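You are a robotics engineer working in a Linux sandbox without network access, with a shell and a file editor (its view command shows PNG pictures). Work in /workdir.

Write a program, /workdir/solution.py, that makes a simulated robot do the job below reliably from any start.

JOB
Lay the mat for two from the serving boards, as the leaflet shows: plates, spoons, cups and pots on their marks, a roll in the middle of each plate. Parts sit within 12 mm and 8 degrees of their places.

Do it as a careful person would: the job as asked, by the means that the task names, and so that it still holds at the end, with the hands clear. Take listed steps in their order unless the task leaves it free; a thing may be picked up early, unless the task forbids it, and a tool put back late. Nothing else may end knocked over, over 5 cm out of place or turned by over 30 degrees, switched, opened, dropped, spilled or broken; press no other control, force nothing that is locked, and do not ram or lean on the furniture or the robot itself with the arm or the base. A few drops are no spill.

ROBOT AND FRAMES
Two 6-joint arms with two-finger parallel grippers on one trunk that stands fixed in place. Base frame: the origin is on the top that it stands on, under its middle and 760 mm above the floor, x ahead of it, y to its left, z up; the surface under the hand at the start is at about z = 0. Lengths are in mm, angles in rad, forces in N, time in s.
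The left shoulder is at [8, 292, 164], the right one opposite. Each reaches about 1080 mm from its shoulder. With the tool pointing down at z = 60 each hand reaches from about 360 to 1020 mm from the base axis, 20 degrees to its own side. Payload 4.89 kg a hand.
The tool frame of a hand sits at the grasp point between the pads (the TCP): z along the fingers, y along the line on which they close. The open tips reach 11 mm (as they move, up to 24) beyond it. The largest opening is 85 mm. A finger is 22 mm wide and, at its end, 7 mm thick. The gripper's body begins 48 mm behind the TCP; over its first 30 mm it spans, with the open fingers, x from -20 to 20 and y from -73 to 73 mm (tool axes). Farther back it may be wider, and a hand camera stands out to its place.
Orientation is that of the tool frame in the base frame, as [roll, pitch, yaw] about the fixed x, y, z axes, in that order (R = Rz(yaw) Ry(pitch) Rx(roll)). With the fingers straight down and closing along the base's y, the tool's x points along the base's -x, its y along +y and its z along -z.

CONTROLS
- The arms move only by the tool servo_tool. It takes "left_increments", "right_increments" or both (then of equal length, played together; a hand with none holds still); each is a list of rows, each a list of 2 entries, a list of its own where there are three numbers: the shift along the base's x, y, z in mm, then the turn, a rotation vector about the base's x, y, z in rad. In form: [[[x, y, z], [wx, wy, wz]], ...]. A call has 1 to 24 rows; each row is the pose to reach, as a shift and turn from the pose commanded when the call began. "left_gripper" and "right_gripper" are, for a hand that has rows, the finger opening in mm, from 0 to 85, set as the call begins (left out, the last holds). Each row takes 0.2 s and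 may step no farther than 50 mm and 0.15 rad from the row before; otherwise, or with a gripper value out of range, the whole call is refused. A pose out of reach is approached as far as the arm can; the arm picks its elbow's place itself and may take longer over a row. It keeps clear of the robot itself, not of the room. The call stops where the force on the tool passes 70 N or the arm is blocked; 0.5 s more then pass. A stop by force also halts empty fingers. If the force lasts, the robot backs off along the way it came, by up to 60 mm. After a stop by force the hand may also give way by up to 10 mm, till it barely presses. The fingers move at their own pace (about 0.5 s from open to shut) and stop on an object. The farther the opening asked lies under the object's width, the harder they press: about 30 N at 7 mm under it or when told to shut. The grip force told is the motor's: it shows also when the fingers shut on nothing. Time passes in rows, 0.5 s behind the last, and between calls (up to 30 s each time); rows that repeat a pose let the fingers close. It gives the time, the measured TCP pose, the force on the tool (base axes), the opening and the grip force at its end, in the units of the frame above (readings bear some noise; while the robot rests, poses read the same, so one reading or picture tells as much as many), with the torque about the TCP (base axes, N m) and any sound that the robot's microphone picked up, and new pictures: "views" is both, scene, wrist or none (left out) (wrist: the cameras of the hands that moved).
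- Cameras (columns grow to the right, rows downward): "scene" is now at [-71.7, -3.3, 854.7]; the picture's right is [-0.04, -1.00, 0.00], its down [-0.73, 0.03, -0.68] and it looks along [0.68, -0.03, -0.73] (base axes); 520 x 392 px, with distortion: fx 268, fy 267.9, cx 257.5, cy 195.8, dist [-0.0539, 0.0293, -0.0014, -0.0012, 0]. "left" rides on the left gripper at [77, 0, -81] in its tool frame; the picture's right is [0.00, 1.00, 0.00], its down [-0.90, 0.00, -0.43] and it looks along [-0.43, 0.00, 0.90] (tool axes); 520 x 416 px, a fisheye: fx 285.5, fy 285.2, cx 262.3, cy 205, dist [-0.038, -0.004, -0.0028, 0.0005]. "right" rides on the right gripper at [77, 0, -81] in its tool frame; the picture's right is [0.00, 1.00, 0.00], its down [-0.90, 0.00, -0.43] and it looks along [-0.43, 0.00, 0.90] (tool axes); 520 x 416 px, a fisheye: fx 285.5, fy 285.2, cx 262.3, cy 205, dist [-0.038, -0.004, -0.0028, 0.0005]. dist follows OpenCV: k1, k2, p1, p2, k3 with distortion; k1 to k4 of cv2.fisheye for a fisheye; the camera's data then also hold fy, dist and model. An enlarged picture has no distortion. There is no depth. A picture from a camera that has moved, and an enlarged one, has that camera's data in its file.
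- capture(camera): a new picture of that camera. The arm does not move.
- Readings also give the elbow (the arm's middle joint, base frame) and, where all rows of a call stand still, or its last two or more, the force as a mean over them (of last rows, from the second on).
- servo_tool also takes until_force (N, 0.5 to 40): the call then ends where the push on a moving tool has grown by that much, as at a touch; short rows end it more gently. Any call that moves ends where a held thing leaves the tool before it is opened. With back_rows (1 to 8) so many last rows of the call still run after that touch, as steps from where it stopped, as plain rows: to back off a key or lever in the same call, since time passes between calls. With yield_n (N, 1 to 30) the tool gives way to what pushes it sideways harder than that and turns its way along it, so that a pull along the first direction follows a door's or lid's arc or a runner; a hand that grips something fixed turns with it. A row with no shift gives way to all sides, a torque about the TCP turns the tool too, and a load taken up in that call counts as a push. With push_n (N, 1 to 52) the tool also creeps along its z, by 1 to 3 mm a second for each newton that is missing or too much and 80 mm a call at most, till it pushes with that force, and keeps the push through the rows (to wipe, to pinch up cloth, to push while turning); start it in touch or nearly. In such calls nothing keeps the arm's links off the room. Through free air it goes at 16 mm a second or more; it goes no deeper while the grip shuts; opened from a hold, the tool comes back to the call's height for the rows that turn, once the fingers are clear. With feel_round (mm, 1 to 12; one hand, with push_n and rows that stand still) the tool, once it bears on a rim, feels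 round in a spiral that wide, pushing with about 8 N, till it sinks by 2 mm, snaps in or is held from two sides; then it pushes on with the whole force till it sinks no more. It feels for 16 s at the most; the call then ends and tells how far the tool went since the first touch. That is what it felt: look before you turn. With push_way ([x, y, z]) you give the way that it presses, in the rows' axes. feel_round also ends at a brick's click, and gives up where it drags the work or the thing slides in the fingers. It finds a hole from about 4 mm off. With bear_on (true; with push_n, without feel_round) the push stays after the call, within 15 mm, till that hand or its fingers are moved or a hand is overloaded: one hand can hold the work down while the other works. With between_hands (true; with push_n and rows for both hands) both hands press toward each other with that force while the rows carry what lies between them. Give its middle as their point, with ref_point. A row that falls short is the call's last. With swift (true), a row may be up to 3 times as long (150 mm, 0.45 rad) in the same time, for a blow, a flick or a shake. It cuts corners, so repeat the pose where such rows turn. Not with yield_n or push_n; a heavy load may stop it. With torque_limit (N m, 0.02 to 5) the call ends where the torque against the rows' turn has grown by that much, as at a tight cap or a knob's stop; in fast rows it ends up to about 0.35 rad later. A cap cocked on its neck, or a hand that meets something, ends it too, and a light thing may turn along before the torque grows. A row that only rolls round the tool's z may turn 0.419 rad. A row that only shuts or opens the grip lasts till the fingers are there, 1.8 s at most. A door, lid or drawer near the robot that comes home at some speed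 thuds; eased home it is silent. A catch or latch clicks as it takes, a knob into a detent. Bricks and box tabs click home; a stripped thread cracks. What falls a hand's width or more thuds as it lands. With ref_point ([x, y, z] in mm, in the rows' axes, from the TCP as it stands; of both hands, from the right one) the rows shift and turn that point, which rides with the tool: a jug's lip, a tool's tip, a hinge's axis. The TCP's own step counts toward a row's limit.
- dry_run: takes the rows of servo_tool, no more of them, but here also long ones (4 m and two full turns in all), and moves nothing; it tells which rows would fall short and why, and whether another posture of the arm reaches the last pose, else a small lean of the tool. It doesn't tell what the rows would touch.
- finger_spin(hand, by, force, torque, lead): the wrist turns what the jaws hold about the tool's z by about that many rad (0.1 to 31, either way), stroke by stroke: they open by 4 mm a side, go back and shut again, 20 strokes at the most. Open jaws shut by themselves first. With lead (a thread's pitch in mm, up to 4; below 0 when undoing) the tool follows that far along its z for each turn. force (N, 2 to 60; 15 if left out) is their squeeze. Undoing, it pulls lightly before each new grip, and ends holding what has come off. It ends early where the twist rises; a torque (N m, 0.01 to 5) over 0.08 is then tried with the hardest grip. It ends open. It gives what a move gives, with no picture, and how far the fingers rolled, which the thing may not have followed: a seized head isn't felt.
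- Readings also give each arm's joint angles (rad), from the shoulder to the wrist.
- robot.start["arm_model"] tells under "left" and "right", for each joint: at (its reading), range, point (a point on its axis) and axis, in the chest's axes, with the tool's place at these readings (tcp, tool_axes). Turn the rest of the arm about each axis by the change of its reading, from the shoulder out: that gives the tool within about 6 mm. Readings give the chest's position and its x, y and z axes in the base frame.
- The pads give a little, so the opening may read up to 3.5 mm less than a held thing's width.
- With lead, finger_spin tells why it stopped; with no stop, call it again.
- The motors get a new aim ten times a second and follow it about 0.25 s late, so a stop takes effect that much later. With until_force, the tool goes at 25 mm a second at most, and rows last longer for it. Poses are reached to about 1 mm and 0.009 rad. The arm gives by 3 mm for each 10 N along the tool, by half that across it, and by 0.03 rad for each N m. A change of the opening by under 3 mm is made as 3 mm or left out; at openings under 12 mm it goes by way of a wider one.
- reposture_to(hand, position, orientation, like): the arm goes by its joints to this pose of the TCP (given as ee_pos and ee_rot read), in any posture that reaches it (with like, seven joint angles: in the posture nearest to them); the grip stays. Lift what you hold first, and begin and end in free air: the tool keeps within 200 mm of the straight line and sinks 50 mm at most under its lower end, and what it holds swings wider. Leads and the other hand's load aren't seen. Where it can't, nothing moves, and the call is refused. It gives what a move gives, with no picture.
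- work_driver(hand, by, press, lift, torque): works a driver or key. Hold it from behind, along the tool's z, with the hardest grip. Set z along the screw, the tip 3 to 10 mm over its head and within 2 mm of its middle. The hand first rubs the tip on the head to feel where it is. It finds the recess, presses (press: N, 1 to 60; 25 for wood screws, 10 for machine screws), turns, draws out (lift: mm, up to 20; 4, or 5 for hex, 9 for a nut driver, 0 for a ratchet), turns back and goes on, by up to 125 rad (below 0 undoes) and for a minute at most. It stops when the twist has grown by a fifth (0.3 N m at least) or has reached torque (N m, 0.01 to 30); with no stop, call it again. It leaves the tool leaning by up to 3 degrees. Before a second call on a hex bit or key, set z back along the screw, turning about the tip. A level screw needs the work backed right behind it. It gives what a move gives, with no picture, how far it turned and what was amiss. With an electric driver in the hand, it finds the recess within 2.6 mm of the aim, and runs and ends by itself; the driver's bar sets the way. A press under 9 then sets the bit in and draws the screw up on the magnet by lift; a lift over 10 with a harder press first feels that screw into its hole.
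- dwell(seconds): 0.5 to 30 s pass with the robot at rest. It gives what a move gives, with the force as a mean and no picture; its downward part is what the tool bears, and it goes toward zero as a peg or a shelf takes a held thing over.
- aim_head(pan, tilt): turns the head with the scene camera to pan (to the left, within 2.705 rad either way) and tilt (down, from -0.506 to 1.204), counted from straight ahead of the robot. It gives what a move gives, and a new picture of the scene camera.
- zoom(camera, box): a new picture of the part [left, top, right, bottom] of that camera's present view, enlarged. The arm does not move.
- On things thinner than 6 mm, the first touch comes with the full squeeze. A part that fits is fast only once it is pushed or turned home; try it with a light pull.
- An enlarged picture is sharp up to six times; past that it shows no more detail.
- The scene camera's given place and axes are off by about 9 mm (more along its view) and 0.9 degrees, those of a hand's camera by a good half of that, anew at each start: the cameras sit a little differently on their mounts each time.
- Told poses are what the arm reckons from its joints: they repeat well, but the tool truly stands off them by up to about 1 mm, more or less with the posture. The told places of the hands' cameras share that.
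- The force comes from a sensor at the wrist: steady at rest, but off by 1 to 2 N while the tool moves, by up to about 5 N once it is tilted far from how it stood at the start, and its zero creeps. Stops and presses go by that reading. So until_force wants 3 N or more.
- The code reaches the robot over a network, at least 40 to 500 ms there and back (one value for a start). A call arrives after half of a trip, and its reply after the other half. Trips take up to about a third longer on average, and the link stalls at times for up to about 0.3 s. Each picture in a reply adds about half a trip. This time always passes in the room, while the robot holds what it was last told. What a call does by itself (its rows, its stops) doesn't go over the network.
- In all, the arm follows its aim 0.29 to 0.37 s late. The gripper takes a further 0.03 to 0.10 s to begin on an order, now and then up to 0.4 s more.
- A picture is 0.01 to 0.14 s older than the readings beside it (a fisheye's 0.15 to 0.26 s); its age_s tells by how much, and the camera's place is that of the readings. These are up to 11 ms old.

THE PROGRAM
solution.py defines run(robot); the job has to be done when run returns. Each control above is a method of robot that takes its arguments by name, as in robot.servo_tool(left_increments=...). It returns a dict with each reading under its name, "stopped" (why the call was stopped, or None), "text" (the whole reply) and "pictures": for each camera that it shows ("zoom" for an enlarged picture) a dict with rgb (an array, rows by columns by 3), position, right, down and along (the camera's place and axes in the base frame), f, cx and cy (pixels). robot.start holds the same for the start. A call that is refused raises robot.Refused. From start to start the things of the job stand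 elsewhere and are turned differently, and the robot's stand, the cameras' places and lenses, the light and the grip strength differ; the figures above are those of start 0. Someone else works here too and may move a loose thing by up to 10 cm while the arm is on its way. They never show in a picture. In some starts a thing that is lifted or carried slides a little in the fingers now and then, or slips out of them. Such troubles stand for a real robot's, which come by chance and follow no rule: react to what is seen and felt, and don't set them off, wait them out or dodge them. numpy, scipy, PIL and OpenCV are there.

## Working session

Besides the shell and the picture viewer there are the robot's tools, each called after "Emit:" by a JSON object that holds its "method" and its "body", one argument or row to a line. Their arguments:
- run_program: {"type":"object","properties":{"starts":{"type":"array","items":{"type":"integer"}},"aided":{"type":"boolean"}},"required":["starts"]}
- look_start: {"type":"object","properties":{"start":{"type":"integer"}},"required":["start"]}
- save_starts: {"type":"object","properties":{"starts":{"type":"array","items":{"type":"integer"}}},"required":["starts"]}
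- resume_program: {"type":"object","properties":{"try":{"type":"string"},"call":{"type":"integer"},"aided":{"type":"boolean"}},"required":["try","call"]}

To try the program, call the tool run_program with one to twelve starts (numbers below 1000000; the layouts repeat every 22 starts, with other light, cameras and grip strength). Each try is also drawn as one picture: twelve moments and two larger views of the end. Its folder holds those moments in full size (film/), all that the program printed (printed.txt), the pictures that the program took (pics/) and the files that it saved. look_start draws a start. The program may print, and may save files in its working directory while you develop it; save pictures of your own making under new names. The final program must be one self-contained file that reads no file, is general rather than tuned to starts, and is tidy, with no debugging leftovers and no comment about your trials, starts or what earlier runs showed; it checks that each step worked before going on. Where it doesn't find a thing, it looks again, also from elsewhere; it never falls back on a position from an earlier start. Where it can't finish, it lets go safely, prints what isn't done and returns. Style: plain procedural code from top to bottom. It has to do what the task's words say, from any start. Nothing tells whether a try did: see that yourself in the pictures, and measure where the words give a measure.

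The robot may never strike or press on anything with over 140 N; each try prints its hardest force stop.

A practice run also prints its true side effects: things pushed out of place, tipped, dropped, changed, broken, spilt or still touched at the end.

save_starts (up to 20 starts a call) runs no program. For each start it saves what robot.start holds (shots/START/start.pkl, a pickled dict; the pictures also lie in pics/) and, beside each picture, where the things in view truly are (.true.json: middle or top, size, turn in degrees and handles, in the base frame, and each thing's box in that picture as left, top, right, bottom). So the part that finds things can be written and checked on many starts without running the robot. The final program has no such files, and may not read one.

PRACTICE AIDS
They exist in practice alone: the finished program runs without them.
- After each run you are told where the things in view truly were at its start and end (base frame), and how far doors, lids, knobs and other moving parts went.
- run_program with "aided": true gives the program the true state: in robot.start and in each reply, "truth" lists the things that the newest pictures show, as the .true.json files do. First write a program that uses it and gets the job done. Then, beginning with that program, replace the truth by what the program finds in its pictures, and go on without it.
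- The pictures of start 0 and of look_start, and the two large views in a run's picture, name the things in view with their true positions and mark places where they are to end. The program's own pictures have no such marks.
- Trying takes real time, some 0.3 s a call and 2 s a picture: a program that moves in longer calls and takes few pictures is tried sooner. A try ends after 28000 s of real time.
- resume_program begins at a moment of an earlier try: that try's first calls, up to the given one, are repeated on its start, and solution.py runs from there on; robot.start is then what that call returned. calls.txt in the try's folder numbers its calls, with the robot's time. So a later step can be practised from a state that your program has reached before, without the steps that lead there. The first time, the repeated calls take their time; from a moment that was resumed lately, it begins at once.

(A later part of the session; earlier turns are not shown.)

```bash
cd /workdir && ls && wc -l src/*.py && cat src/a_base.py
```

```text
body.py
dev
kin.py
lib0.py
mont.py
pics
runs
shots
show.py
showd.py
solution.py
src
start0
summ.py
summ.txt
t1.py
t2.py
t3.py
v
  239 src/a_base.py
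   96 src/b_views.py
   87 src/c_mat.py
  244 src/e_find.py
  286 src/f_plan.py
  295 src/g_job.py
 1247 total
"""Lay the table mat for two in the leaflet's order: plates, spoons, cups, pots, rolls.

Each hand calibrates its camera on the mat's print and then serves the place on its own side.
Before every move the side is surveyed; the first part that is off its mark is fetched, and the
next survey checks it. Lengths are in mm, angles in rad, all in the robot's base frame.
"""
from itertools import product
from types import SimpleNamespace

import cv2
import numpy as np
from scipy.optimize import least_squares
from scipy.spatial import cKDTree
from scipy.spatial.transform import Rotation

SIDE = {"right": -1, "left": 1}
UP = np.array([0.0, 0.0, 1.0])
DOWN = np.diag([-1.0, 1.0, -1.0])


class Trouble(Exception):
    """A step did not go as planned."""


# ---------------------------------------------------------------- geometry

def turn(axis, angle):
    """Rotation matrices about the axis "x", "y" or "z"."""
    return Rotation.from_rotvec(np.multiply.outer(angle, np.eye(3)["xyz".index(axis)])).as_matrix()


def heading(angle):
    """Level unit vectors."""
    return np.stack([np.cos(angle), np.sin(angle), np.zeros_like(angle)], -1)


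def length(v):
    return np.sqrt((v * v).sum(-1))


def unit(v):
    return v / (length(v)[..., None] + 1e-9)


def wrap(angle, period=2 * np.pi):
    return (angle + period / 2) % period - period / 2


def angle_between(a, b):
    """The angle of the rotation from a to b."""
    return np.arccos(np.clip(((a * b).sum((-1, -2)) - 1) / 2, -1, 1))


def into_frame(frame, points):
    """Points as seen from a level frame (x, y, z, yaw)."""
    return (points - frame[:3]) @ turn("z", frame[3])


def from_frame(frame, points):
    return np.asarray(points, float) @ turn("z", frame[3]).T + frame[:3]


def placed(pose, points):
    """Points given in a body's frame, for one pose (position, rotation) of it or for rows of poses."""
    return pose[0][..., None, :] + points @ np.swapaxes(pose[1], -1, -2)


def compose(pose, inner):
    """The pose of something that has the pose `inner` in a body's frame."""
    return pose[0] + pose[1] @ inner[0], pose[1] @ inner[1]


def chain(*paths):
    """Poses and rows of poses, joined into one path."""
    return (np.concatenate([np.reshape(p[0], (-1, 3)) for p in paths]),
            np.concatenate([np.reshape(p[1], (-1, 3, 3)) for p in paths]))


def raised(pose, height):
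    return pose[0] + np.multiply.outer(height, UP), pose[1]


def yaw_of(direction):
    return np.arctan2(direction[..., 1], direction[..., 0])


# ---------------------------------------------------------------- the arms

# The left arm; the right one is its mirror image.
SHOULDER = np.array([60.0, 420.0, 164.0])
UPPER_ARM, FOREARM, ARM_OFFSET, WRIST_LINK, TOOL_LENGTH = 425.0, 392.0, 134.0, 100.0, 242.0
JOINT_LOW = np.array([-1.6, -0.9, 0.22, -0.6, 0.55, -2.98])
JOINT_HIGH = np.array([1.4, 1.6, 2.6, 4.0, 2.6, 2.98])


def arm_joints(hand, pos, rot):
    """Joint angles, elbow up, for rows of tool poses."""
    mirror = np.array([1, SIDE[hand], 1])
    tool_x, tool_z = rot[:, :, 0] * mirror, rot[:, :, 2] * mirror
    wrist = pos * mirror - TOOL_LENGTH * tool_z - SHOULDER
    swing = -np.arctan2(wrist[:, 1], wrist[:, 0]) - np.arcsin(
        np.minimum(ARM_OFFSET / length(wrist[:, :2]), 1))
    ahead, aside = heading(-swing), heading(np.pi / 2 - swing)
    dip = np.arctan2(-(tool_z * ahead).sum(1), -tool_z[:, 2])
    link = np.cos(dip)[:, None] * ahead - np.sin(dip)[:, None] * UP
    wrist = wrist - WRIST_LINK * link
    out, high = (wrist * ahead).sum(1), wrist[:, 2]
    bend = np.arccos(np.clip(
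        (out ** 2 + high ** 2 - UPPER_ARM ** 2 - FOREARM ** 2) / (2 * UPPER_ARM * FOREARM), -1, 1))
    lean = np.arctan2(out, high) - np.arctan2(FOREARM * np.sin(bend), UPPER_ARM + FOREARM * np.cos(bend))
    nod = np.arccos(np.clip(-(tool_z * aside).sum(1), -1, 1))
    roll = np.arctan2((np.cross(link, tool_x) * tool_z).sum(1), -(link * tool_x).sum(1))
    return np.stack([swing, lean, bend, lean + bend - dip, nod, roll], 1)


def arm_shape(hand, joints):
    """Tool positions, tool rotations and the points elbow, wrist 1, 2, 3 for rows of joint angles."""
    swing, lean, bend, flex, nod, roll = (joints[:, i, None] for i in range(6))
    ahead, aside = heading(-swing[:, 0]), heading(np.pi / 2 - swing[:, 0])
    dip = lean + bend - flex
    link = np.cos(dip) * ahead - np.sin(dip) * UP
    tool_z = -np.cos(nod) * aside - np.sin(nod) * (np.sin(dip) * ahead + np.cos(dip) * UP)
    tool_x = -np.cos(roll) * link + np.sin(roll) * np.cross(tool_z, link)
    elbow = SHOULDER + UPPER_ARM * (np.sin(lean) * ahead + np.cos(lean) * UP)
    first = elbow + FOREARM * (np.sin(lean + bend) * ahead + np.cos(lean + bend) * UP)
    second = first - ARM_OFFSET * aside
    third = second + WRIST_LINK * link
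    mirror = np.array([1, SIDE[hand], 1])
    tool_x, tool_z = tool_x * mirror, tool_z * mirror
    rot = np.stack([tool_x, np.cross(tool_z, tool_x), tool_z], 2)
    return third * mirror + TOOL_LENGTH * tool_z, rot, np.stack([elbow, first, second, third], 1) * mirror


def tip_reach(opening):
    """How far the finger tips stand out beyond the grasp point."""
    return np.sqrt(57.0 ** 2 - (opening / 2 - 5.5) ** 2) - 32.3


def hand_balls(opening):
    """Balls (x, y, z, radius) in the tool frame that cover the hand, its camera and its wrist."""
    tip, half = tip_reach(opening), opening / 2
    knuckle = 63 + 14 * opening / 85
    balls = [(50, 0, -110, 20)] + [(0, 0, -back, 45) for back in (115, 145, 180, 215, 250, 280)]
    for side in (-1, 1):
        balls += [(x, side * (half + 3.5), tip - back, 4) for x in (-7, 0, 7) for back in (4, 10, 16)]
        balls += [(x, side * (half + 7), tip - back, 7.5) for x in (-4.5, 4.5) for back in (23, 33)]
        for x in (-6, 6):
            balls += [(x, side * (half + 16), tip - 50, 14), (x, side * ((half + knuckle) / 2 + 2), tip - 70, 15),
                      (x, side * (knuckle - 14), tip - 92, 15)]
        balls += [(0, side * 20, -70, 22), (-44, side * 8, -105, 26), (82, side * 8, -102, 27)]
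    return np.array(balls)


def arm_balls(hand, path, opening):
    """Centres (for each pose of the path) and radii of balls that cover the hand and the forearm."""
    elbow, first, second, third = arm_shape(hand, arm_joints(hand, *path))[2].transpose(1, 0, 2)
    links = [first + share * (elbow - first) for share in np.arange(0, 0.7, 0.08)]
    links += [first + share * (second - first) for share in (-0.2, 0.33, 0.66)]
    links += [second + share * (third - second) for share in (-0.25, 0.1, 0.5)]
    balls = hand_balls(opening)
    return (np.concatenate([placed(path, balls[:, :3]), np.stack(links, 1)], 1),
            np.r_[balls[:, 3], np.full(len(links), 46.0)])


def within_reach(hand, path):
    joints = arm_joints(hand, *path)
    return ((joints > JOINT_LOW) & (joints < JOINT_HIGH)).all(1)


def straight(*poses, spacing=12.0):
    """A path (positions, rotations) along straight lines through the poses."""
    pieces = []
    for start, end in zip(poses, poses[1:]):
        spin = Rotation.from_matrix(end[1] @ start[1].T).as_rotvec()
        share = np.linspace(0, 1, int(max(length(end[0] - start[0]), 150 * length(spin)) / spacing) + 2)[1:, None]
        pieces.append((start[0] + share * (end[0] - start[0]), Rotation.from_rotvec(share * spin).as_matrix() @ start[1]))
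    return chain(*pieces)


def by_joints(hand, start, end, rear=0.0):
    """The path between two poses on which all joints turn evenly, the arm rearing up by an angle meanwhile."""
    first, last = arm_joints(hand, *chain(start, end))
    up = rear * np.array([0, -1, 0, -1, 0, 0])
    stops = [first, first + up, last + up, last]
    joints = [np.linspace(a, b, int(np.abs(b - a) @ [50, 50, 30, 15, 15, 10]) + 2) for a, b in zip(stops, stops[1:])]
    return arm_shape(hand, np.concatenate(joints))[:2]


# ---------------------------------------------------------------- commands

def hand_pose(job, hand):
    return (np.array(job.readings[hand + "_ee_pos"], float),
            Rotation.from_euler("xyz", job.readings[hand + "_ee_rot"]).as_matrix())


def play(job, hand, poses, opening=None, **options):
    """One servo call through the given poses. Gives the reason if it was stopped."""
    pos, rot = hand_pose(job, hand)
    options[hand + "_increments"] = [
        [(p - pos).tolist(), Rotation.from_matrix(r @ rot.T).as_rotvec().tolist()] for p, r in poses]
    if opening is not None:
        options[hand + "_gripper"] = float(opening)
    job.readings.update(job.robot.servo_tool(**options))
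    return job.readings["stopped"]


def follow(job, hand, path, step=40.0, opening=None):
    """Run along a path in rows of at most `step` mm, starting and ending gently."""
    pos, rot = chain(hand_pose(job, hand), path)
    spins = Rotation.from_matrix(rot[1:] @ rot[:-1].transpose(0, 2, 1)).as_rotvec()
    cost = np.maximum(length(np.diff(pos, axis=0)) / step, length(spins) / min(0.13, step / 220)) + 1e-9
    marks = np.r_[0, np.cumsum(cost)]
    count = int(np.ceil(marks[-1])) + 2
    pace = np.minimum(1, 0.4 * np.minimum(np.arange(count) + 1, np.arange(count, 0, -1)))
    poses = []
    for at in np.cumsum(pace) / pace.sum() * marks[-1]:
        i = min(np.searchsorted(marks, at) - 1, len(cost) - 1)
        share = (at - marks[i]) / cost[i]
        poses.append((pos[i] + share * (pos[i + 1] - pos[i]),
                      Rotation.from_rotvec(share * spins[i]).as_matrix() @ rot[i]))
    poses.append(poses[-1])
    for rows in np.array_split(np.arange(len(poses)), (len(poses) + 21) // 22):
        stopped = play(job, hand, [poses[i] for i in rows], opening)
        now = hand_pose(job, hand)
        if stopped or length(now[0] - poses[rows[-1]][0]) > 8 or angle_between(now[1], poses[rows[-1]][1]) > 0.08:
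            raise Trouble(f"the {hand} hand was held up on its way ({stopped})")


def creep(job, hand, path, force, step=6.0):
    """Go slowly along a path until a touch. Gives how far the hand stopped short of its end."""
    rows = list(zip(*straight(hand_pose(job, hand), *zip(*path), spacing=step)))
    for first in range(0, len(rows), 24):
        if play(job, hand, rows[first:first + 24], until_force=force):
            break
    return length(hand_pose(job, hand)[0] - rows[-1][0])


def set_fingers(job, hand, opening):
    play(job, hand, [hand_pose(job, hand)] * 4, opening)
```

```bash
cd /workdir && cat src/g_job.py
```

```text
# ---------------------------------------------------------------- the marks

# The parts in the leaflet's order, each with the hand that serves it and its mark on the mat (x, y, yaw).
MARKS = {
    ("right", "plate"): (25.5, -182, 0), ("left", "plate"): (25.5, 118, 0),
    ("right", "spoon"): (38.5, -36.3, np.pi), ("left", "spoon"): (38.5, 264.2, np.pi),
    ("right", "cup"): (-108.7, -36.4, 0), ("left", "cup"): (-108.7, 264, 0),
    ("left", "toothpick pot"): (-118.7, 39.6, 0), ("right", "salt pot"): (-118.6, -277.3, 0),
    ("right", "roll"): (25.5, -182, np.pi / 2), ("left", "roll"): (25.5, 118, np.pi / 2),
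}


def mark_pose(job, key):
    """Where a part belongs. A roll goes between its mark and the middle of the plate that stands there."""
    hand, kind = key
    mat, (x, y, yaw) = job.sides[hand].mat, MARKS[key]
    pos = from_frame(mat, [x, y, PARTS[kind].size[2]])
    if kind == "roll":
        pos[2] += 2
        if on_mark(job, (hand, "plate")):
            pos[:2] = (pos[:2] + job.parts[hand, "plate"][0][:2]) / 2
    return pos, turn("z", mat[3] + yaw)


def on_mark(job, key):
    """Whether a part was seen in its place. The bar is strict until it has been met or tried for a few times."""
    if key not in job.parts:
        return False
    (pos, rot), (wanted, wanted_rot) = job.parts[key], mark_pose(job, key)
    strict = job.tries[key] < 3 and key not in job.laid
    shift, twist = (6.0, 0.07) if strict else (9.0, 0.11)
    turned = abs(wrap(yaw_of(rot[:, 0]) - yaw_of(wanted_rot[:, 0]), np.pi if key[1] == "roll" and not strict else 2 * np.pi))
    return bool(length((pos - wanted)[:2]) < shift and abs(pos[2] - wanted[2]) < 9 and rot[2, 2] > np.cos(0.15)
                and (turned < twist or key[1] not in ("spoon", "roll")))


# ---------------------------------------------------------------- looking

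# Where the hand stands for a survey of its side: from the mat's middle x and y outward, height, and yaw.
STATIONS = [(-70, 250, 330, 0), (-60, 40, 330, 0), (40, 130, 290, -1.4), (70, 400, 290, -1.4),
            (50, 620, 290, -1.4), (-60, 620, 330, 0), (-70, 470, 330, 0)]
CALIBRATION_STATION = (-20, 260, 300, 1.4)


def station_pose(job, hand, station):
    x, y, z, yaw = station
    pos, rot = from_frame(job.sides[hand].mat, [x, SIDE[hand] * y, z]), turn("z", SIDE[hand] * yaw) @ DOWN
    inward = unit((SHOULDER * [1, SIDE[hand], 1] - pos) * [1, 1, 0])
    while arm_joints(hand, pos[None], rot[None])[0, 2] < 0.35:
        pos = pos + 5 * inward
    return pos, rot


def tour(job, hand, stations):
    views = []
    for station in stations:
        travel(job, hand, station_pose(job, hand, station), 85)
        views.append(take_view(job, hand))
    return views


def calibrate(job, hand):
    """Find the mat, and from its print the camera's true place on the hand and its white balance."""
    side = job.sides[hand]
    for x, y in ((600, 160), (660, 320), (560, 60)):
        follow(job, hand, by_joints(hand, hand_pose(job, hand), (np.array([x, SIDE[hand] * y, 380.0]), DOWN)), opening=85)
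        side.mat = spot_sheet([take_view(job, hand, wide=True)], MAT_RED, MAT_HALF, MAT_TOP, TABLE_AREA)
        if side.mat is None:
            continue
        side.leaflet = leaflet_skin(side.mat)
        views = tour(job, hand, [CALIBRATION_STATION] + STATIONS)
        side.mat, correction, share = fit_print(views, side.mat, side.correction)
        if share > 0.45:
            break
    else:
        raise Trouble(f"the {hand} hand's camera does not find the mat")
    grid = from_frame(side.mat, level_grid((-120, -280), (120, 280), 8, 0))
    tints = [sample(view.tint, project(view, grid))[sample(view.free, project(view, grid)) > 0.9] for view in views]
    side.correction, side.leaflet = correction, leaflet_skin(side.mat)
    side.white = (np.median(np.concatenate(tints), 0) - MAT_RED).astype(np.float32)
    for view in views:
        view.tint -= side.white
    locate(job, hand, views)


def area_of(side, *corners):
    """The bounds in the base frame of a rectangle that is given from the mat's middle."""
    corners = from_frame(side.mat, [(x, y, 0) for x, y in corners])
    return corners.min(0)[:2], corners.max(0)[:2]


def locate(job, hand, views):
    """Bring what is known of the hand's side up to date."""
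    side = job.sides[hand]
    mat, _, share = fit_print(views, side.mat)
    if share < 0.3:
        rough = spot_sheet(views, MAT_RED, MAT_HALF, MAT_TOP, TABLE_AREA)
        mat, _, share = (mat, None, 0) if rough is None else fit_print(views, rough)
    if share > 0.3 and length((mat - side.mat) * [1, 1, 0, 250]) > 4:
        side.mat = mat
    area = area_of(side, (-320, -SIDE[hand] * 150), (180, SIDE[hand] * 800))
    side.board = spot_sheet(views, WOOD, BOARD_HALF, BOARD_TOP, area)
    for key in [key for key in MARKS if key[0] == hand]:
        job.parts.pop(key, None)
        taken = [pose[0] for other, pose in job.parts.items() if other[1] == key[1]]
        found = job.sightings[key] = find(views, key[1], area, job.sightings.get(key), taken)
        if found:
            job.parts[key] = straightened(side, views, key[1], found.pose)
    flask = spot_sheet(views, FLASK_ORANGE, np.full(2, 31), 6, area_of(side, (-300, SIDE[hand] * 560), (0, SIDE[hand] * 830)))
    if flask is not None and all(length((flask[:3] - pose[0])[:2]) > 45 for pose in job.parts.values()):
        side.flask = flask[:3] * [1, 1, 0] + lofted([ring(*size) for size in FLASK_PROFILE], 6)
    job.laid = {key for key in MARKS if on_mark(job, key)}
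    side.surveyed = job.moves


def survey(job, hand, twice=False):
    """Look the hand's side over; look again from other places if asked to, or if a part is missing."""
    views = []
    for number, shift in enumerate(((0, 0, 0, 0), (40, -90, 20, 0.6), (-40, 70, 30, -0.5))):
        views += tour(job, hand, np.add(STATIONS, shift))
        if number >= twice:
            locate(job, hand, views)
            if all(key in job.parts or job.tries[key] >= MOST_TRIES for key in MARKS if key[0] == hand):
                return


def still_there(job, key):
    """A last look from close by. A doubt does not count if a survey has already settled it."""
    pose = job.parts[key]
    found = refine([take_view(job, key[0], wide=True)], key[1], [pose], (3, 3, 0.1, 0, 0, 0.03))
    settled = length(job.doubted.pop(key, np.inf) - pose[0]) < 4
    if settled or found.score > 0.1 and length(found.pose[0] - pose[0]) < 10:
        return True
    job.doubted[key] = pose[0]
    return False


# ---------------------------------------------------------------- handling

MOST_TRIES = 7
GENTLE = 3.5


def rim_arc(tool):
    """The tool's path up from a pinched rim while the plate tips about the far side of its foot."""
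    span, drop = 176.0, 24.5
    tilt = np.linspace(0, np.arcsin(-tool[1][2, 2]) - 0.22, 8)[:, None]
    ahead = span * (1 - np.cos(tilt)) + drop * np.sin(tilt)
    high = span * np.sin(tilt) - drop * (1 - np.cos(tilt))
    return tool[0] + ahead * unit(tool[1][:, 2] * [1, 1, 0]) + high * UP, np.tile(tool[1], (8, 1, 1))


def backwards(path):
    return path[0][::-1], path[1][::-1]


def holds(job, key):
    """Whether the fingers feel the part. A roll is held too lightly to tell once it is lifted."""
    hand, kind = key
    _, squeeze, width, _ = FINGERS[kind]
    return kind == "roll" or squeeze + 2.5 < job.readings[hand + "_width"] < width + 8


def squeeze_part(job, key):
    """Close the fingers; on a roll step by step, and only until they feel it. Tells whether they hold the part."""
    hand, kind = key
    if kind != "roll":
        set_fingers(job, hand, FINGERS[kind][1])
        return holds(job, key)
    for opening in FINGERS[kind][1] + np.array([12, 8, 4, 0]):
        set_fingers(job, hand, opening)
        if job.readings[hand + "_finger_force"] > 2.2:
            return True
    return job.readings[hand + "_finger_force"] > 0.7 or job.readings[hand + "_width"] > opening + 0.3


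def reach_for(job, key, tool):
    """Bring the open fingers around a part, looking at it once more on the way."""
    hand, kind = key
    hover, entry = approach(kind, tool)
    travel(job, hand, hover, FINGERS[kind][0])
    near = raised(entry, 10 if kind == "plate" else 45)
    if creep(job, hand, chain(near), GENTLE) < 4 and not still_there(job, key):
        trouble = f"the {kind} is not where it was seen"
    elif length(hand_pose(job, hand)[0] - near[0]) > 4 or creep(job, hand, chain(entry, tool), GENTLE, 4) > 5:
        trouble = f"the fingers met something on their way to the {kind}"
        job.sides[hand].failed.append(tool)
    else:
        return
    way_out = [entry] if hand_pose(job, hand)[0][2] < entry[0][2] else []
    follow(job, hand, straight(hand_pose(job, hand), *way_out, hover), 15)
    raise Trouble(trouble)


def set_down(job, key, tool):
    """Lower the held part until it stands, feeling twice if need be. Gives how far it stopped short."""
    hand, kind = key
    if kind == "plate":
        path, force = backwards(rim_arc(tool)), 20
    else:
        path, force = chain(raised(tool, -0.5 if kind == "roll" else -5)), GENTLE
    for _ in range(2):
        below = path[0][:, 2] < hand_pose(job, hand)[0][2]
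        short = creep(job, hand, (path[0][below], path[1][below]), force) if below.any() else 0
        if short < 10:
            break
    return short


def let_go(job, key):
    """Open the fingers and draw the hand up and away."""
    hand, kind = key
    set_fingers(job, hand, FINGERS[kind][3])
    hover, entry = approach(kind, hand_pose(job, hand))
    follow(job, hand, straight(hand_pose(job, hand), entry, hover), 15)


def carry_out(job, plan):
    """Pick a part up and set it down. Whatever happens, the hand ends empty and above the table."""
    key = hand, kind = plan.key
    take = compose(plan.start, plan.grip)
    reach_for(job, key, take)
    leave = compose(plan.goal, (plan.start[1].T @ (hand_pose(job, hand)[0] - plan.start[0]), plan.grip[1]))
    job.sightings[key] = SimpleNamespace(pose=plan.goal, score=np.inf)
    try:
        if not squeeze_part(job, key):
            job.sides[hand].failed.append(take)
            raise Trouble(f"the fingers missed the {kind}")
        arc = zip(*rim_arc(take)) if kind == "plate" else [take]
        for path, step in ((straight(*arc, next(zip(*plan.path))), 14), (plan.path, 24)):
            follow(job, hand, path, step)
            if not holds(job, key):
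                raise Trouble(f"the {kind} slipped out")
        if set_down(job, key, leave) > 28 and holds(job, key):
            follow(job, hand, backwards(plan.path), 14)
            set_down(job, key, take)
            raise Trouble(f"something is in the way of the {kind}")
    except (Trouble, job.robot.Refused):
        pose = hand_pose(job, hand)
        if holds(job, key) and pose[0][2] > take[0][2] + 10:
            set_down(job, key, raised(pose, min(take[0][2], leave[0][2]) - pose[0][2]))
        raise
    finally:
        let_go(job, key)


def serve(job, key):
    """One move toward getting a part onto its mark, and a survey to see what came of it."""
    hand = key[0]
    job.tries[key] += 1
    try:
        plan = next_move(job, key) if key in job.parts else None
        if plan is None:
            job.tries[key] += 1
            raise Trouble(f"the {hand} {key[1]} is " + ("out of reach" if key in job.parts else "not to be seen"))
        hand = plan.key[0]
        job.moves += 1
        carry_out(job, plan)
    except Trouble as trouble:
        print(f"{trouble}; looking again")
        survey(job, hand, twice=True)
    else:
        survey(job, hand)


def lay_the_mat(job):
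    for hand in SIDE:
        calibrate(job, hand)
    while True:
        waiting = [key for key in MARKS if not on_mark(job, key) and job.tries[key] < MOST_TRIES
                   and (key[1] != "roll" or on_mark(job, (key[0], "plate")))]
        stale = [hand for hand in SIDE if job.sides[hand].surveyed < job.moves]
        if waiting:
            serve(job, waiting[0])
        elif stale:
            survey(job, stale[0])
        else:
            return


def run(robot):
    job = SimpleNamespace(robot=robot, readings=dict(robot.start), parts={}, laid=set(), sightings={}, doubted={}, tries=dict.fromkeys(MARKS, 0), moves=0)
    job.sides = {hand: SimpleNamespace(correction=np.zeros(6), white=np.zeros(2, np.float32), mat=None, board=None,
                                       leaflet=np.zeros((0, 3)), flask=np.zeros((0, 3)), failed=[], surveyed=-1) for hand in SIDE}
    try:
        for hand in SIDE:
            pose = hand_pose(job, hand)
            follow(job, hand, straight(pose, raised(pose, 380 - pose[0][2])))
        lay_the_mat(job)
    except (Trouble, robot.Refused) as trouble:
        print(f"stopped: {trouble}")
    missing = [f"{kind} ({hand})" for hand, kind in MARKS if not on_mark(job, (hand, kind))]
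    print("not done: " + ", ".join(missing) if missing else "the mat is laid")
```

```bash
cd /workdir && cat src/f_plan.py
```

```text
# ---------------------------------------------------------------- room to move

ROOMY = 45.0
# Profiles as (radius, height).
PLATE_PROFILE = [(0, -11.5), (71, -11.5), (90, 10), (115, 12.5)]
FLASK_PROFILE = [(38, 0), (38, 205), (30, 225), (30, 253), (0, 253)]
# Boxes around the clutter beside the work space, from the mat's middle: the bottle, the bags and the low things.
KEEP_OUT = np.array([[(-260, 785, -50), (-150, 1000, 238)], [(-700, -260, -50), (-310, 260, 86)],
                     [(-700, -1000, -50), (-260, 1000, 44)]])


def lofted(loops, spacing):
    """Points on the surface that is stretched over a row of loops."""
    points = []
    for a, b in zip(loops, loops[1:]):
        for share in np.linspace(0, 1, int(length(b - a).max() / spacing) + 2):
            points.append(evenly(a + share * (b - a), spacing))
    return np.concatenate(points)


def skin(kind, spacing):
    """Points on a part's surface, in its own frame."""
    part = PARTS[kind]
    if kind == "plate":
        return lofted([ring(radius, z) for radius, z in PLATE_PROFILE], spacing)
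    if kind == "spoon":
        bowl = lofted([part.edges[0], ring(0, -8) + BOWL], spacing)
        return np.concatenate([bowl] + [evenly(line, spacing) for line in part.edges[1:]])
    return lofted([part.hull[0] * UP] + part.hull + [part.hull[-1] * UP], spacing)


def leaflet_skin(mat):
    """The leaflet stands along the mat's near edge, leaning back on its props."""
    wedge = np.array([(-153, 0, -4), (-249, 0, 284), (-262, 0, 284), (-298, 0, -4), (-153, 0, -4)], float)
    return from_frame(mat, lofted([wedge * UP + [-255, -212, 0], wedge - [0, 212, 0], wedge + [0, 212, 0],
                                   wedge * UP + [-255, 212, 0]], 8))


def obstacles(job, hand, without=None):
    """A search tree of surface points for each thing that stands about."""
    side = job.sides[hand]
    clouds = {key: placed(pose, skin(key[1], 4)) for key, pose in job.parts.items() if key != without}
    clouds.update(leaflet=side.leaflet, flask=side.flask)
    return {name: cKDTree(points) for name, points in clouds.items() if len(points)}


def gaps(trees, centres, radii):
    """For each obstacle and each pose, the least gap to the balls."""
    result = np.full((len(trees),) + centres.shape[:2], ROOMY)
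    radii = np.broadcast_to(radii, centres.shape[:2])
    for row, tree in zip(result, trees.values()):
        near = length(centres - np.clip(centres, tree.mins, tree.maxes)) - radii < ROOMY
        row[near] = tree.query(centres[near], distance_upper_bound=ROOMY + radii.max(initial=0))[0] - radii[near]
    return np.minimum(result.min(2), ROOMY)


def headroom(side, centres, radii):
    """For each pose, the balls' least gap to the ground and to the clutter around the work space."""
    local = into_frame(side.mat, centres)
    distances = [length(local - np.clip(local, low, high)) for low, high in KEEP_OUT]
    return (np.min(distances + [centres[..., 2] - ground(side, centres)], 0) - radii).min(1)


def travel(job, hand, goal, opening):
    """Take the empty hand to a pose, high over everything."""
    trees, options = obstacles(job, hand), []
    for rear in (0, 0.12, 0.25, 0.4):
        path = by_joints(hand, hand_pose(job, hand), goal, rear)
        centres, radii = arm_balls(hand, path, 85)
        gap = np.min([*gaps(trees, centres, radii), headroom(job.sides[hand], centres, radii) + 10,
                      (centres[..., 2] - radii).min(1) - 70, np.full(len(centres), 25)], 0)
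        options.append((min(gap[0], gap[-1]) - gap.min() + 5 * rear, gap.min(), path))
    _, gap, path = min(options, key=lambda option: option[0])
    if gap < -15:
        raise Trouble(f"the {hand} hand finds no free way")
    follow(job, hand, path, opening=opening)


# ---------------------------------------------------------------- planning a move

# Finger openings: to come down around the part, to hold it, the width then felt, and to let it go.
FINGERS = {"plate": (24, 0, 14, 24), "spoon": (22, 0, 8, 17), "cup": (74, 44, 54, 66),
           "salt pot": (56, 27, 36, 48), "toothpick pot": (56, 27, 36, 48), "roll": (72, 48, 50, 62)}
RIM_SLIDE = 45.0
HOVER_HEIGHT = 140.0


def stances(kind, pose):
    """All the poses that look the same as this one: a standing round part may be spun about its axis."""
    if kind in ("spoon", "roll") or is_lying(pose):
        return chain(pose)
    return chain(*[(pose[0], pose[1] @ turn("z", yaw)) for yaw in np.arange(24) * np.pi / 12])


def grips(side, kind, pose):
    """The ways to hold a part, as tool poses in its frame, each with its cost."""
    if kind == "plate":
        for slope, spin in product((0.57, 0.7), (-np.pi / 2, np.pi / 2)):
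            rot = turn("y", slope - np.pi / 2) @ DOWN
            depth, gap = 41 - 23 * slope - tip_reach(12), 25 * np.sin(slope) - 0.9
            yield ([-115, 0, 11] + depth * rot[:, 2] - (gap / 2 + 1.5) * rot[:, 0], rot @ turn("z", spin)), 0
        return
    if is_lying(pose):
        height, leans = 6, np.radians([45, 55, 65, 90, 105, 120])
    else:
        height, leans = {"spoon": (4, [-0.3, 0, 0.3]), "roll": (7, [-0.3, 0, 0.3])}.get(kind, (16, [0, 0.25, 0.5]))
    floor = max(ground(side, pose[0] + ring(32, 0)).max() + 2.5, lowest(kind, *pose) + 1.5)
    balls = hand_balls(FINGERS[kind][2])
    for lean, spin in product(leans, (0, np.pi)):
        rot = turn("y", -lean) @ DOWN @ turn("z", spin)
        tool = compose(pose, (height * UP, rot))
        short = max(floor - (placed(tool, balls[:, :3])[:, 2] - balls[:, 3]).min(), 0)
        yield (height * UP + short / tool[1][2, 2] * rot[:, 2], rot), 20 * abs(lean - (0.8 if is_lying(pose) else 0))


def approach(kind, tool):
    """The poses on the way in: hovering, and down beside the part. A plate's rim is then taken from the side."""
    entry = tool[0] - (RIM_SLIDE if kind == "plate" else 0) * tool[1][..., 2], tool[1]
    return raised(entry, np.maximum(HOVER_HEIGHT - entry[0][..., 2], 60)), entry


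def rate_stops(job, key, trees, poses, grip, opening, setting_down):
    """The cost of taking or leaving the part in each pose, and which obstacles are in the way there."""
    hand, kind = key
    tool = compose(poses, grip)
    hover, entry = approach(kind, tool)
    path = chain(tool, *[(a[0] + share * (b[0] - a[0]), tool[1])
                         for a, b, share in [(tool, entry, 0.5)] + [(entry, hover, s) for s in (0, 0.2, 0.4, 0.7, 1)]])
    centres, radii = arm_balls(hand, path, opening)
    possible = (within_reach(hand, path) & (headroom(job.sides[hand], centres, radii) > 0)).reshape(7, -1).all(0)
    gap = np.zeros((len(trees), len(possible)))
    gap[:, possible] = gaps(trees, centres[np.tile(possible, 7)], radii).reshape(len(trees), 7, possible.sum()).min(1)
    for i, name in enumerate(trees):
        if name in job.parts and possible.any() and (kind, name[1]) != ("roll", "plate"):
            room = own_room(job, key, name, trees[name], poses, setting_down)
            gap[i] = np.minimum(gap[i], room)
    toll = np.array([[shifting_cost(job, key, name)] for name in trees])
    cost = np.where(gap < 1.5, toll, 60 * np.exp(-gap / 7)).sum(0)
    return np.where(possible, cost, np.inf), gap < 1.5


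def own_room(job, key, name, tree, poses, setting_down):
    """The gap between the part, going straight up or down, and another one. A plate leaves room to take that one."""
    points = placed(poses, skin(key[1], 7))
    if not setting_down:
        above = tree.data[tree.data[:, 2] > points[0, :, 2].max() - 8]
        return ROOMY if not len(above) or cKDTree(above[:, :2]).query(points[0, :, :2])[0].min() > 2.5 else 0.0
    spare = 18 if key[1] == "plate" and not on_mark(job, name) else 2
    return cKDTree(tree.data[:, :2]).query(points[..., :2], distance_upper_bound=70)[0].min(1) - spare


def shifting_cost(job, key, name):
    """The cost of having to clear an obstacle away first."""
    if name not in job.parts or name[1] == "plate":
        return np.inf
    return 3000 if on_mark(job, name) else 1000


def load_points(kind, grip):
    """Points on the held part, in its frame. A plate pinched by its rim sags."""
    if kind != "plate":
        return skin(kind, 7)
    points, rim = skin(kind, 16), np.array([-110, 0, 11])
    sag = turn("y", np.arcsin(-grip[1][2, 2]) - 0.22)
    return np.r_[points, (points - rim) @ sag.T + rim]


def carry_path(job, key, trees, start, goal, grip):
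    """The cost and the tool's path for carrying a part: as low as is safe, and keeping it upright."""
    hand, kind = key
    top = start[1] @ goal[1].T @ UP
    tip = unit(np.cross(top, UP)) * np.arccos(np.clip(top[2], -1, 1))
    yaw = yaw_of((goal[1] @ (Rotation.from_rotvec(tip).as_matrix() @ start[1]).T)[:, 0])
    load, best = load_points(kind, grip), (np.inf, None)
    all_known = all(other in job.parts for other in MARKS if other[0] == hand)
    lifts = (125, 160, 200, 235) if kind == "plate" else (25, 45, 70, 100, 130) if all_known else (110, 140)
    for lift, spin, timing in product(lifts, (yaw, yaw - np.copysign(2 * np.pi, yaw)), ((0, 1), (0, 0.5), (0.5, 1))):
        cost = 0.2 * lift + 3 * abs(spin) + (timing != (0, 1))
        if cost > best[0]:
            continue
        share = np.linspace(0, 1, int(max(length(goal[0] - start[0]) / 12, 14 * abs(spin), 14 * length(tip))) + 3)
        turned = np.interp(share, timing, (0, 1))
        pos = start[0] + share[:, None] * (goal[0] - start[0])
        pos[:, 2] = max(start[0][2], goal[0][2]) + lift
        poses = pos, turn("z", spin * turned) @ Rotation.from_rotvec(turned[:, None] * tip).as_matrix() @ start[1]
        path = compose(poses, grip)
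        if not within_reach(hand, path).all():
            continue
        centres, radii = arm_balls(hand, path, FINGERS[kind][2])
        if headroom(job.sides[hand], centres, radii).min() < 8 or placed(poses, load)[..., 2].min() < BOARD_TOP + 8:
            continue
        gap = min(gaps(trees, centres, radii).min(), gaps(trees, placed(poses, load), 4).min())
        cost += 150 * np.exp(-gap / 10)
        if gap > 3 and cost < best[0]:
            best = cost, path
    return best


def plan_move(job, key, goals):
    """The best way to take a part to one of the goals (pose, cost), or None. It may name parts to clear away first."""
    hand, kind = key
    trees, starts = obstacles(job, hand, key), stances(kind, job.parts[key])
    ends = chain(*[stances(kind, pose) for pose, _ in goals])
    end_costs = np.repeat([cost for _, cost in goals], len(ends[0]) // len(goals))
    options = []
    for grip, grip_cost in grips(job.sides[hand], kind, job.parts[key]):
        take, before = rate_stops(job, key, trees, starts, grip, FINGERS[kind][0], False)
        leave, after = rate_stops(job, key, trees, ends, grip, FINGERS[kind][3], True)
        tools = compose(starts, grip)
        for pos, rot in job.sides[hand].failed:
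            take += 100 * ((length(tools[0] - pos) < 20) & (angle_between(tools[1], rot) < 0.2))
        first, last = arm_joints(hand, *tools), arm_joints(hand, *compose(ends, grip))
        costs = take[:, None] + leave + end_costs + grip_cost + 3 * np.abs(first[:, None] - last).sum(2)
        for i, j in zip(*np.unravel_index(np.argsort(costs, None)[:8], costs.shape)):
            options.append(SimpleNamespace(
                key=key, grip=grip, cost=costs[i, j], start=(starts[0][i], starts[1][i]), goal=(ends[0][j], ends[1][j]),
                blockers=[name for name, flag in zip(trees, before[:, i] | after[:, j]) if flag]))
    plans = []
    for plan in sorted(options, key=lambda option: option.cost):
        if np.isfinite(plan.cost) and len(plans) < 4:
            others = {name: tree for name, tree in trees.items() if name not in plan.blockers}
            cost, plan.path = carry_path(job, key, others, plan.start, plan.goal, plan.grip)
            plan.cost += cost
            if plan.path is not None:
                plans.append(plan)
    return min(plans, key=lambda plan: plan.cost, default=None)


def parking_goals(job, key, rotations, keep_free):
    """Flat spots on the mat or the board, clear of other things, of the marks served earlier and of `keep_free`."""
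    hand, kind = key
    side, order = job.sides[hand], list(MARKS)
    clouds = [tree.data for tree in obstacles(job, hand, key).values()] + [keep_free]
    clouds += [placed(mark_pose(job, other), skin(other[1], 6)) for other in order[:order.index(key)]]
    others, goals = cKDTree(np.concatenate(clouds)[:, :2]), []
    for (frame, half), rot in product(((side.mat, MAT_HALF), (side.board, BOARD_HALF)), rotations):
        if frame is None:
            continue
        centres = from_frame(frame, level_grid(-half, half, 12, -lowest(kind, np.zeros(3), rot)).reshape(-1, 3))
        points = centres[:, None] + skin(kind, 14) @ rot.T
        fits = ((np.abs(into_frame(frame, points)[..., :2]) < half - 10).all((1, 2))
                & (SIDE[hand] * into_frame(side.mat, centres)[:, 1] > -50)
                & (length(centres - mark_pose(job, key)[0]) > 40) & (length(centres - job.parts[key][0]) > 30))
        room = np.minimum(others.query(points[fits, :, :2], distance_upper_bound=60)[0].min(1, initial=60), 60)
        askew = angle_between(rot, mark_pose(job, key)[1]) if kind in ("spoon", "roll") else 0
        goals += [((pos, rot), 200 * np.exp(-gap / 15) + 0.04 * length(pos - job.parts[key][0]) + 20 * askew)
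                  for pos, gap in zip(centres[fits], room) if gap > 10]
    chosen = []
    for pose, cost in sorted(goals, key=lambda goal: goal[1]):
        if all(length(pose[0] - other[0]) > 40 or angle_between(pose[1], other[1]) > 0.1 for other, _ in chosen):
            chosen.append((pose, cost))
        if len(chosen) == (6 if len(rotations) == 1 else 60):
            break
    return chosen


def plan_parking(job, key, keep_free):
    """A move that puts a part aside; one that lies on its side is stood up, or else laid where that is easy."""
    level = turn("z", np.arange(16) * np.pi / 8)
    choices = [level if key[1] in ("spoon", "roll") else level[:1]]
    if is_lying(job.parts[key]):
        choices.append(level[6:11] @ LYING)
    for rotations in choices:
        goals = parking_goals(job, key, rotations, keep_free)
        plan = plan_move(job, key, goals) if goals else None
        if plan:
            return plan
    return None


def next_move(job, key):
    """The next move on the way to getting a part onto its mark, or None."""
    pos, rot = mark_pose(job, key)
    goals = [((pos + shift * rot[:, 1], rot), 8 * abs(shift)) for shift in ((0, -3, 3) if key[1] == "spoon" else (0,))]
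    keep_free = np.zeros((0, 3))
    plan = plan_move(job, key, goals) or plan_parking(job, key, keep_free)
    for _ in range(3):
        if not plan or not plan.blockers:
            return plan
        tools = chain(compose(plan.start, plan.grip), compose(plan.goal, plan.grip))
        balls = arm_balls(plan.key[0], chain(tools, approach(plan.key[1], tools)[1]), 60)[0].reshape(-1, 3)
        keep_free = np.r_[keep_free, balls[balls[:, 2] < 110], placed(plan.goal, skin(plan.key[1], 8))]
        plan = plan_parking(job, plan.blockers[0], keep_free)
    return None
```

```bash
cd /workdir && cat src/b_views.py src/c_mat.py
```

```text
# ---------------------------------------------------------------- pictures

# Tints, as the logarithms of red / green and green / blue under white light.
STEEL, CRUST, GREEN = (0.0, 0.03), (0.28, 0.68), (-0.72, 0.57)
WOOD, MAT_RED, FLASK_ORANGE = (0.13, 0.28), (0.70, 0.08), (0.45, 0.56)


def make_view(picture, pose, opening, side):
    """A hand camera's picture with its corrected camera, its tints and edges, and where it sees freely."""
    view = SimpleNamespace(
        told=(np.array(picture["position"], float), np.array([picture[k] for k in ("right", "down", "along")])),
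        focal=np.array([picture["f"], picture.get("fy", picture["f"])]),
        middle=np.array([picture["cx"], picture["cy"]]),
        fisheye=picture["dist"] if picture.get("model") == "fisheye" else None)
    correct(view, side.correction)
    view.logs = np.log(cv2.GaussianBlur(picture["rgb"].astype(np.float32), (0, 0), 1.0) + 12)
    view.tint = -np.diff(view.logs, axis=2) - side.white
    view.free = np.zeros(view.logs.shape[:2], np.float32)
    view.free[3:-3, 3:-3] = 1
    for ball in hand_balls(opening):
        centre = pose[0] + pose[1] @ ball[:3]
        if ball[2] > -60:
            size = view.focal[0] * (ball[3] + 3) / ((centre - view.place) @ view.axes[2])
            cv2.circle(view.free, project(view, centre).astype(int).tolist(), int(size), 0, -1)
    leaflet = side.leaflet[(side.leaflet - view.place) @ view.axes[2] > 30]
    if view.fisheye is None and len(leaflet) > 2:
        cv2.fillConvexPoly(view.free, cv2.convexHull(project(view, leaflet).astype(np.int32)), 0)
    sharp = edge_field(view.logs, 0.012) * view.free[..., None]
    view.edges = (cv2.GaussianBlur(sharp, (0, 0), 2.5), sharp)
    return view


def take_view(job, hand, wide=False):
    if wide:
        picture = job.robot.capture(camera=hand)["pictures"][hand]
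    else:
        picture = job.robot.zoom(camera=hand, box=[122, 30, 402, 290])["pictures"]["zoom"]
    return make_view(picture, hand_pose(job, hand), job.readings[hand + "_width"], job.sides[hand])


def edge_field(image, faint):
    """Cosine and sine of twice the direction across the edges, scaled to at most 1 on an edge's crest."""
    across, down = cv2.Sobel(image, -1, 1, 0) / 8, cv2.Sobel(image, -1, 0, 1) / 8
    slope = np.sqrt((across ** 2 + down ** 2).sum(2)) + 1e-6
    scale = slope * (cv2.dilate(slope, np.ones((5, 5))) + faint)
    return np.dstack([(across ** 2 - down ** 2).sum(2) / scale, (2 * across * down).sum(2) / scale])


def edge_pattern(steps):
    """What the edge field shows on lines that run along these pixel steps."""
    across, down = unit(steps).T
    return np.stack([down ** 2 - across ** 2, -2 * across * down], 1)


def correct(view, correction):
    """Shift (mm) and turn (mrad) the told camera in its own axes."""
    view.place = view.told[0] + correction[:3] @ view.told[1]
    view.axes = Rotation.from_rotvec(correction[3:] / 1000).as_matrix().T @ view.told[1]


def project(view, points):
    local = (points - view.place) @ view.axes.T
    flat = local[..., :2] / np.maximum(local[..., 2:], 1e-3)
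    if view.fisheye is not None:
        radius = length(flat)[..., None] + 1e-9
        angle = np.arctan(radius)
        flat = flat / radius * angle * np.polyval([*view.fisheye[::-1], 1], angle ** 2)
    return np.clip(flat * view.focal + view.middle, -9999, 9999)


def sample(image, pixels):
    """The image's values at pixel positions; zero outside."""
    grid = pixels.reshape(-1, pixels.shape[-2], 2).astype(np.float32)
    return cv2.remap(image, grid, None, cv2.INTER_LINEAR).reshape(pixels.shape[:-1] + image.shape[2:])


def level_grid(low, high, cell, height):
    xs, ys = np.meshgrid(np.arange(low[0], high[0], cell), np.arange(low[1], high[1], cell), indexing="ij")
    return np.dstack([xs, ys, np.full(xs.shape, float(height))])


def tint_match(tint, wanted):
    """1 for the wanted tint, falling to 0 for others."""
    return np.exp(-((tint - wanted) ** 2).sum(-1) / (2 * (0.09 + 0.13 * length(np.array(wanted))) ** 2))


def tint_map(views, grid, wanted):
    """How well the tint at each point of a grid matches, over the views that see it."""
    total, weight = 0.0, 0.01
    for view in views:
        pixels = project(view, grid)
        free = sample(view.free, pixels)
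        total, weight = total + free * tint_match(sample(view.tint, pixels), wanted), weight + free
    return total / weight


# ---------------------------------------------------------------- the mat and the boards

MAT_HALF, MAT_TOP = np.array([150.0, 310.0]), 4.0
BOARD_HALF, BOARD_TOP = np.array([170.0, 150.0]), 8.0
TABLE_AREA = (300, -1000), (1200, 1000)
# The print, from the mat's middle: ovals as (x, y, half length, half width).
PRINTED_OVALS = [(25.5, -182, 117, 117), (25.5, -182, 70, 70), (25.5, 118, 117, 117), (25.5, 118, 70, 70),
                 (-108.7, -36.4, 31, 31), (-108.7, 264, 31, 31), (-118.7, 39.6, 22, 22), (-118.6, -277.3, 22, 22),
                 (-20.5, -36.3, 29.2, 21.9), (-20.5, 264.2, 29.2, 21.9)]


def printed_lines():
    """Points on the mat's printed lines and the directions across them."""
    points, across = [], []
    for x, y, a, b in PRINTED_OVALS:
        ring = heading(np.linspace(0, 2 * np.pi, 48, endpoint=False))
        points.append(ring * [a, b, 0] + [x, y, 0])
        across.append(ring)
    for axis, side in product((0, 1), (-1, 1)):
        out, along = np.eye(3)[axis], np.eye(3)[1 - axis]
        points.append(side * (MAT_HALF[axis] - 2.5) * out + np.linspace(-0.93, 0.93, 48)[:, None] * along * MAT_HALF[1 - axis])
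        across.append(np.tile(out, (48, 1)))
    return np.concatenate(points), np.concatenate(across)


def spot_sheet(views, tint, half, top, area):
    """The rough frame of the rectangle of this tint and half size that fits best in the area, or None."""
    grid = level_grid(*area, 4, top)
    tinted = tint_map(views, grid, tint)
    reach = 4 * int(length(half) / 4 + 8)
    patch = level_grid((-reach, -reach), (reach + 1, reach + 1), 4, 0)
    best, frame = 0.12, None
    for yaw in np.linspace(-0.6, 0.6, 41):
        beyond = (np.abs(patch @ turn("z", yaw))[..., :2] - half).max(2)
        shape = (beyond < 0) - 2.0 * ((beyond > 0) & (beyond < 16))
        fit = cv2.filter2D(tinted, -1, shape / (beyond < 0).sum(), borderType=cv2.BORDER_CONSTANT)
        if fit.max() > best:
            best, frame = fit.max(), np.r_[grid.reshape(-1, 3)[fit.argmax()], yaw]
    return frame


def fit_print(views, frame, correction=None):
    """Fit the mat's frame, and the camera's correction if one is given, to the printed lines.

    Gives both, and the share of the lines in view that were found where the fit puts them.
    """
    points, across = printed_lines()
    values = np.r_[frame[[0, 1, 3]], [] if correction is None else correction]

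    def pixels_of(values, shifts):
        mat = np.array([values[0], values[1], MAT_TOP, values[2]])
        for view in views:
            if correction is not None:
                correct(view, values[3:])
            yield project(view, from_frame(mat, points[:, None] + shifts[:, None] * across[:, None]))

    def misfits(values):
        parts = [((pixels[rows, 0] - seen) * normal).sum(1)
                 for pixels, (rows, seen, normal) in zip(pixels_of(values, np.zeros(1)), found)]
        return np.concatenate(parts + [values[3:] / 10])

    for reach in (18, 14, 9, 5, 3, 3):
        found, in_view = [], 0
        for view, pixels in zip(views, pixels_of(values, np.arange(-reach - 4, reach + 4.1, 0.25))):
            light, clear = sample(view.logs, pixels)[..., 1], sample(view.free, pixels).min(1) > 0.99
            ridge = light[:, 16:-16] - np.maximum(light[:, :-32], light[:, 32:])
            peak = np.where(ridge >= 0.7 * ridge.max(1, keepdims=True), light[:, 16:-16], 0).argmax(1) + 16
            rows = np.flatnonzero(clear & (ridge.max(1) > 0.15))
            along = project(view, from_frame(np.array([values[0], values[1], MAT_TOP, values[2]]),
                                             points[rows] + np.cross(UP, across[rows]))) - pixels[rows, pixels.shape[1] // 2]
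            found.append((rows, pixels[rows, peak[rows]], unit(along[:, ::-1] * [1, -1])))
            in_view += clear.sum()
        fit = least_squares(misfits, values, loss="cauchy", f_scale=reach / 4, x_scale="jac")
        values = fit.x
    share = (np.abs(misfits(values)) < 1.5).sum() / max(in_view, 200)
    return np.array([values[0], values[1], MAT_TOP, values[2]]), values[3:], share


def ground(side, points):
    """The height of the board, the mat or the table under the points."""
    if side.board is None:
        return np.full(points.shape[:-1], BOARD_TOP)
    on_mat, on_board = ((np.abs(into_frame(frame, points)[..., :2]) < half + 3).all(-1)
                        for frame, half in ((side.mat, MAT_HALF), (side.board, BOARD_HALF)))
    return np.maximum(on_mat * MAT_TOP, on_board * BOARD_TOP)
```

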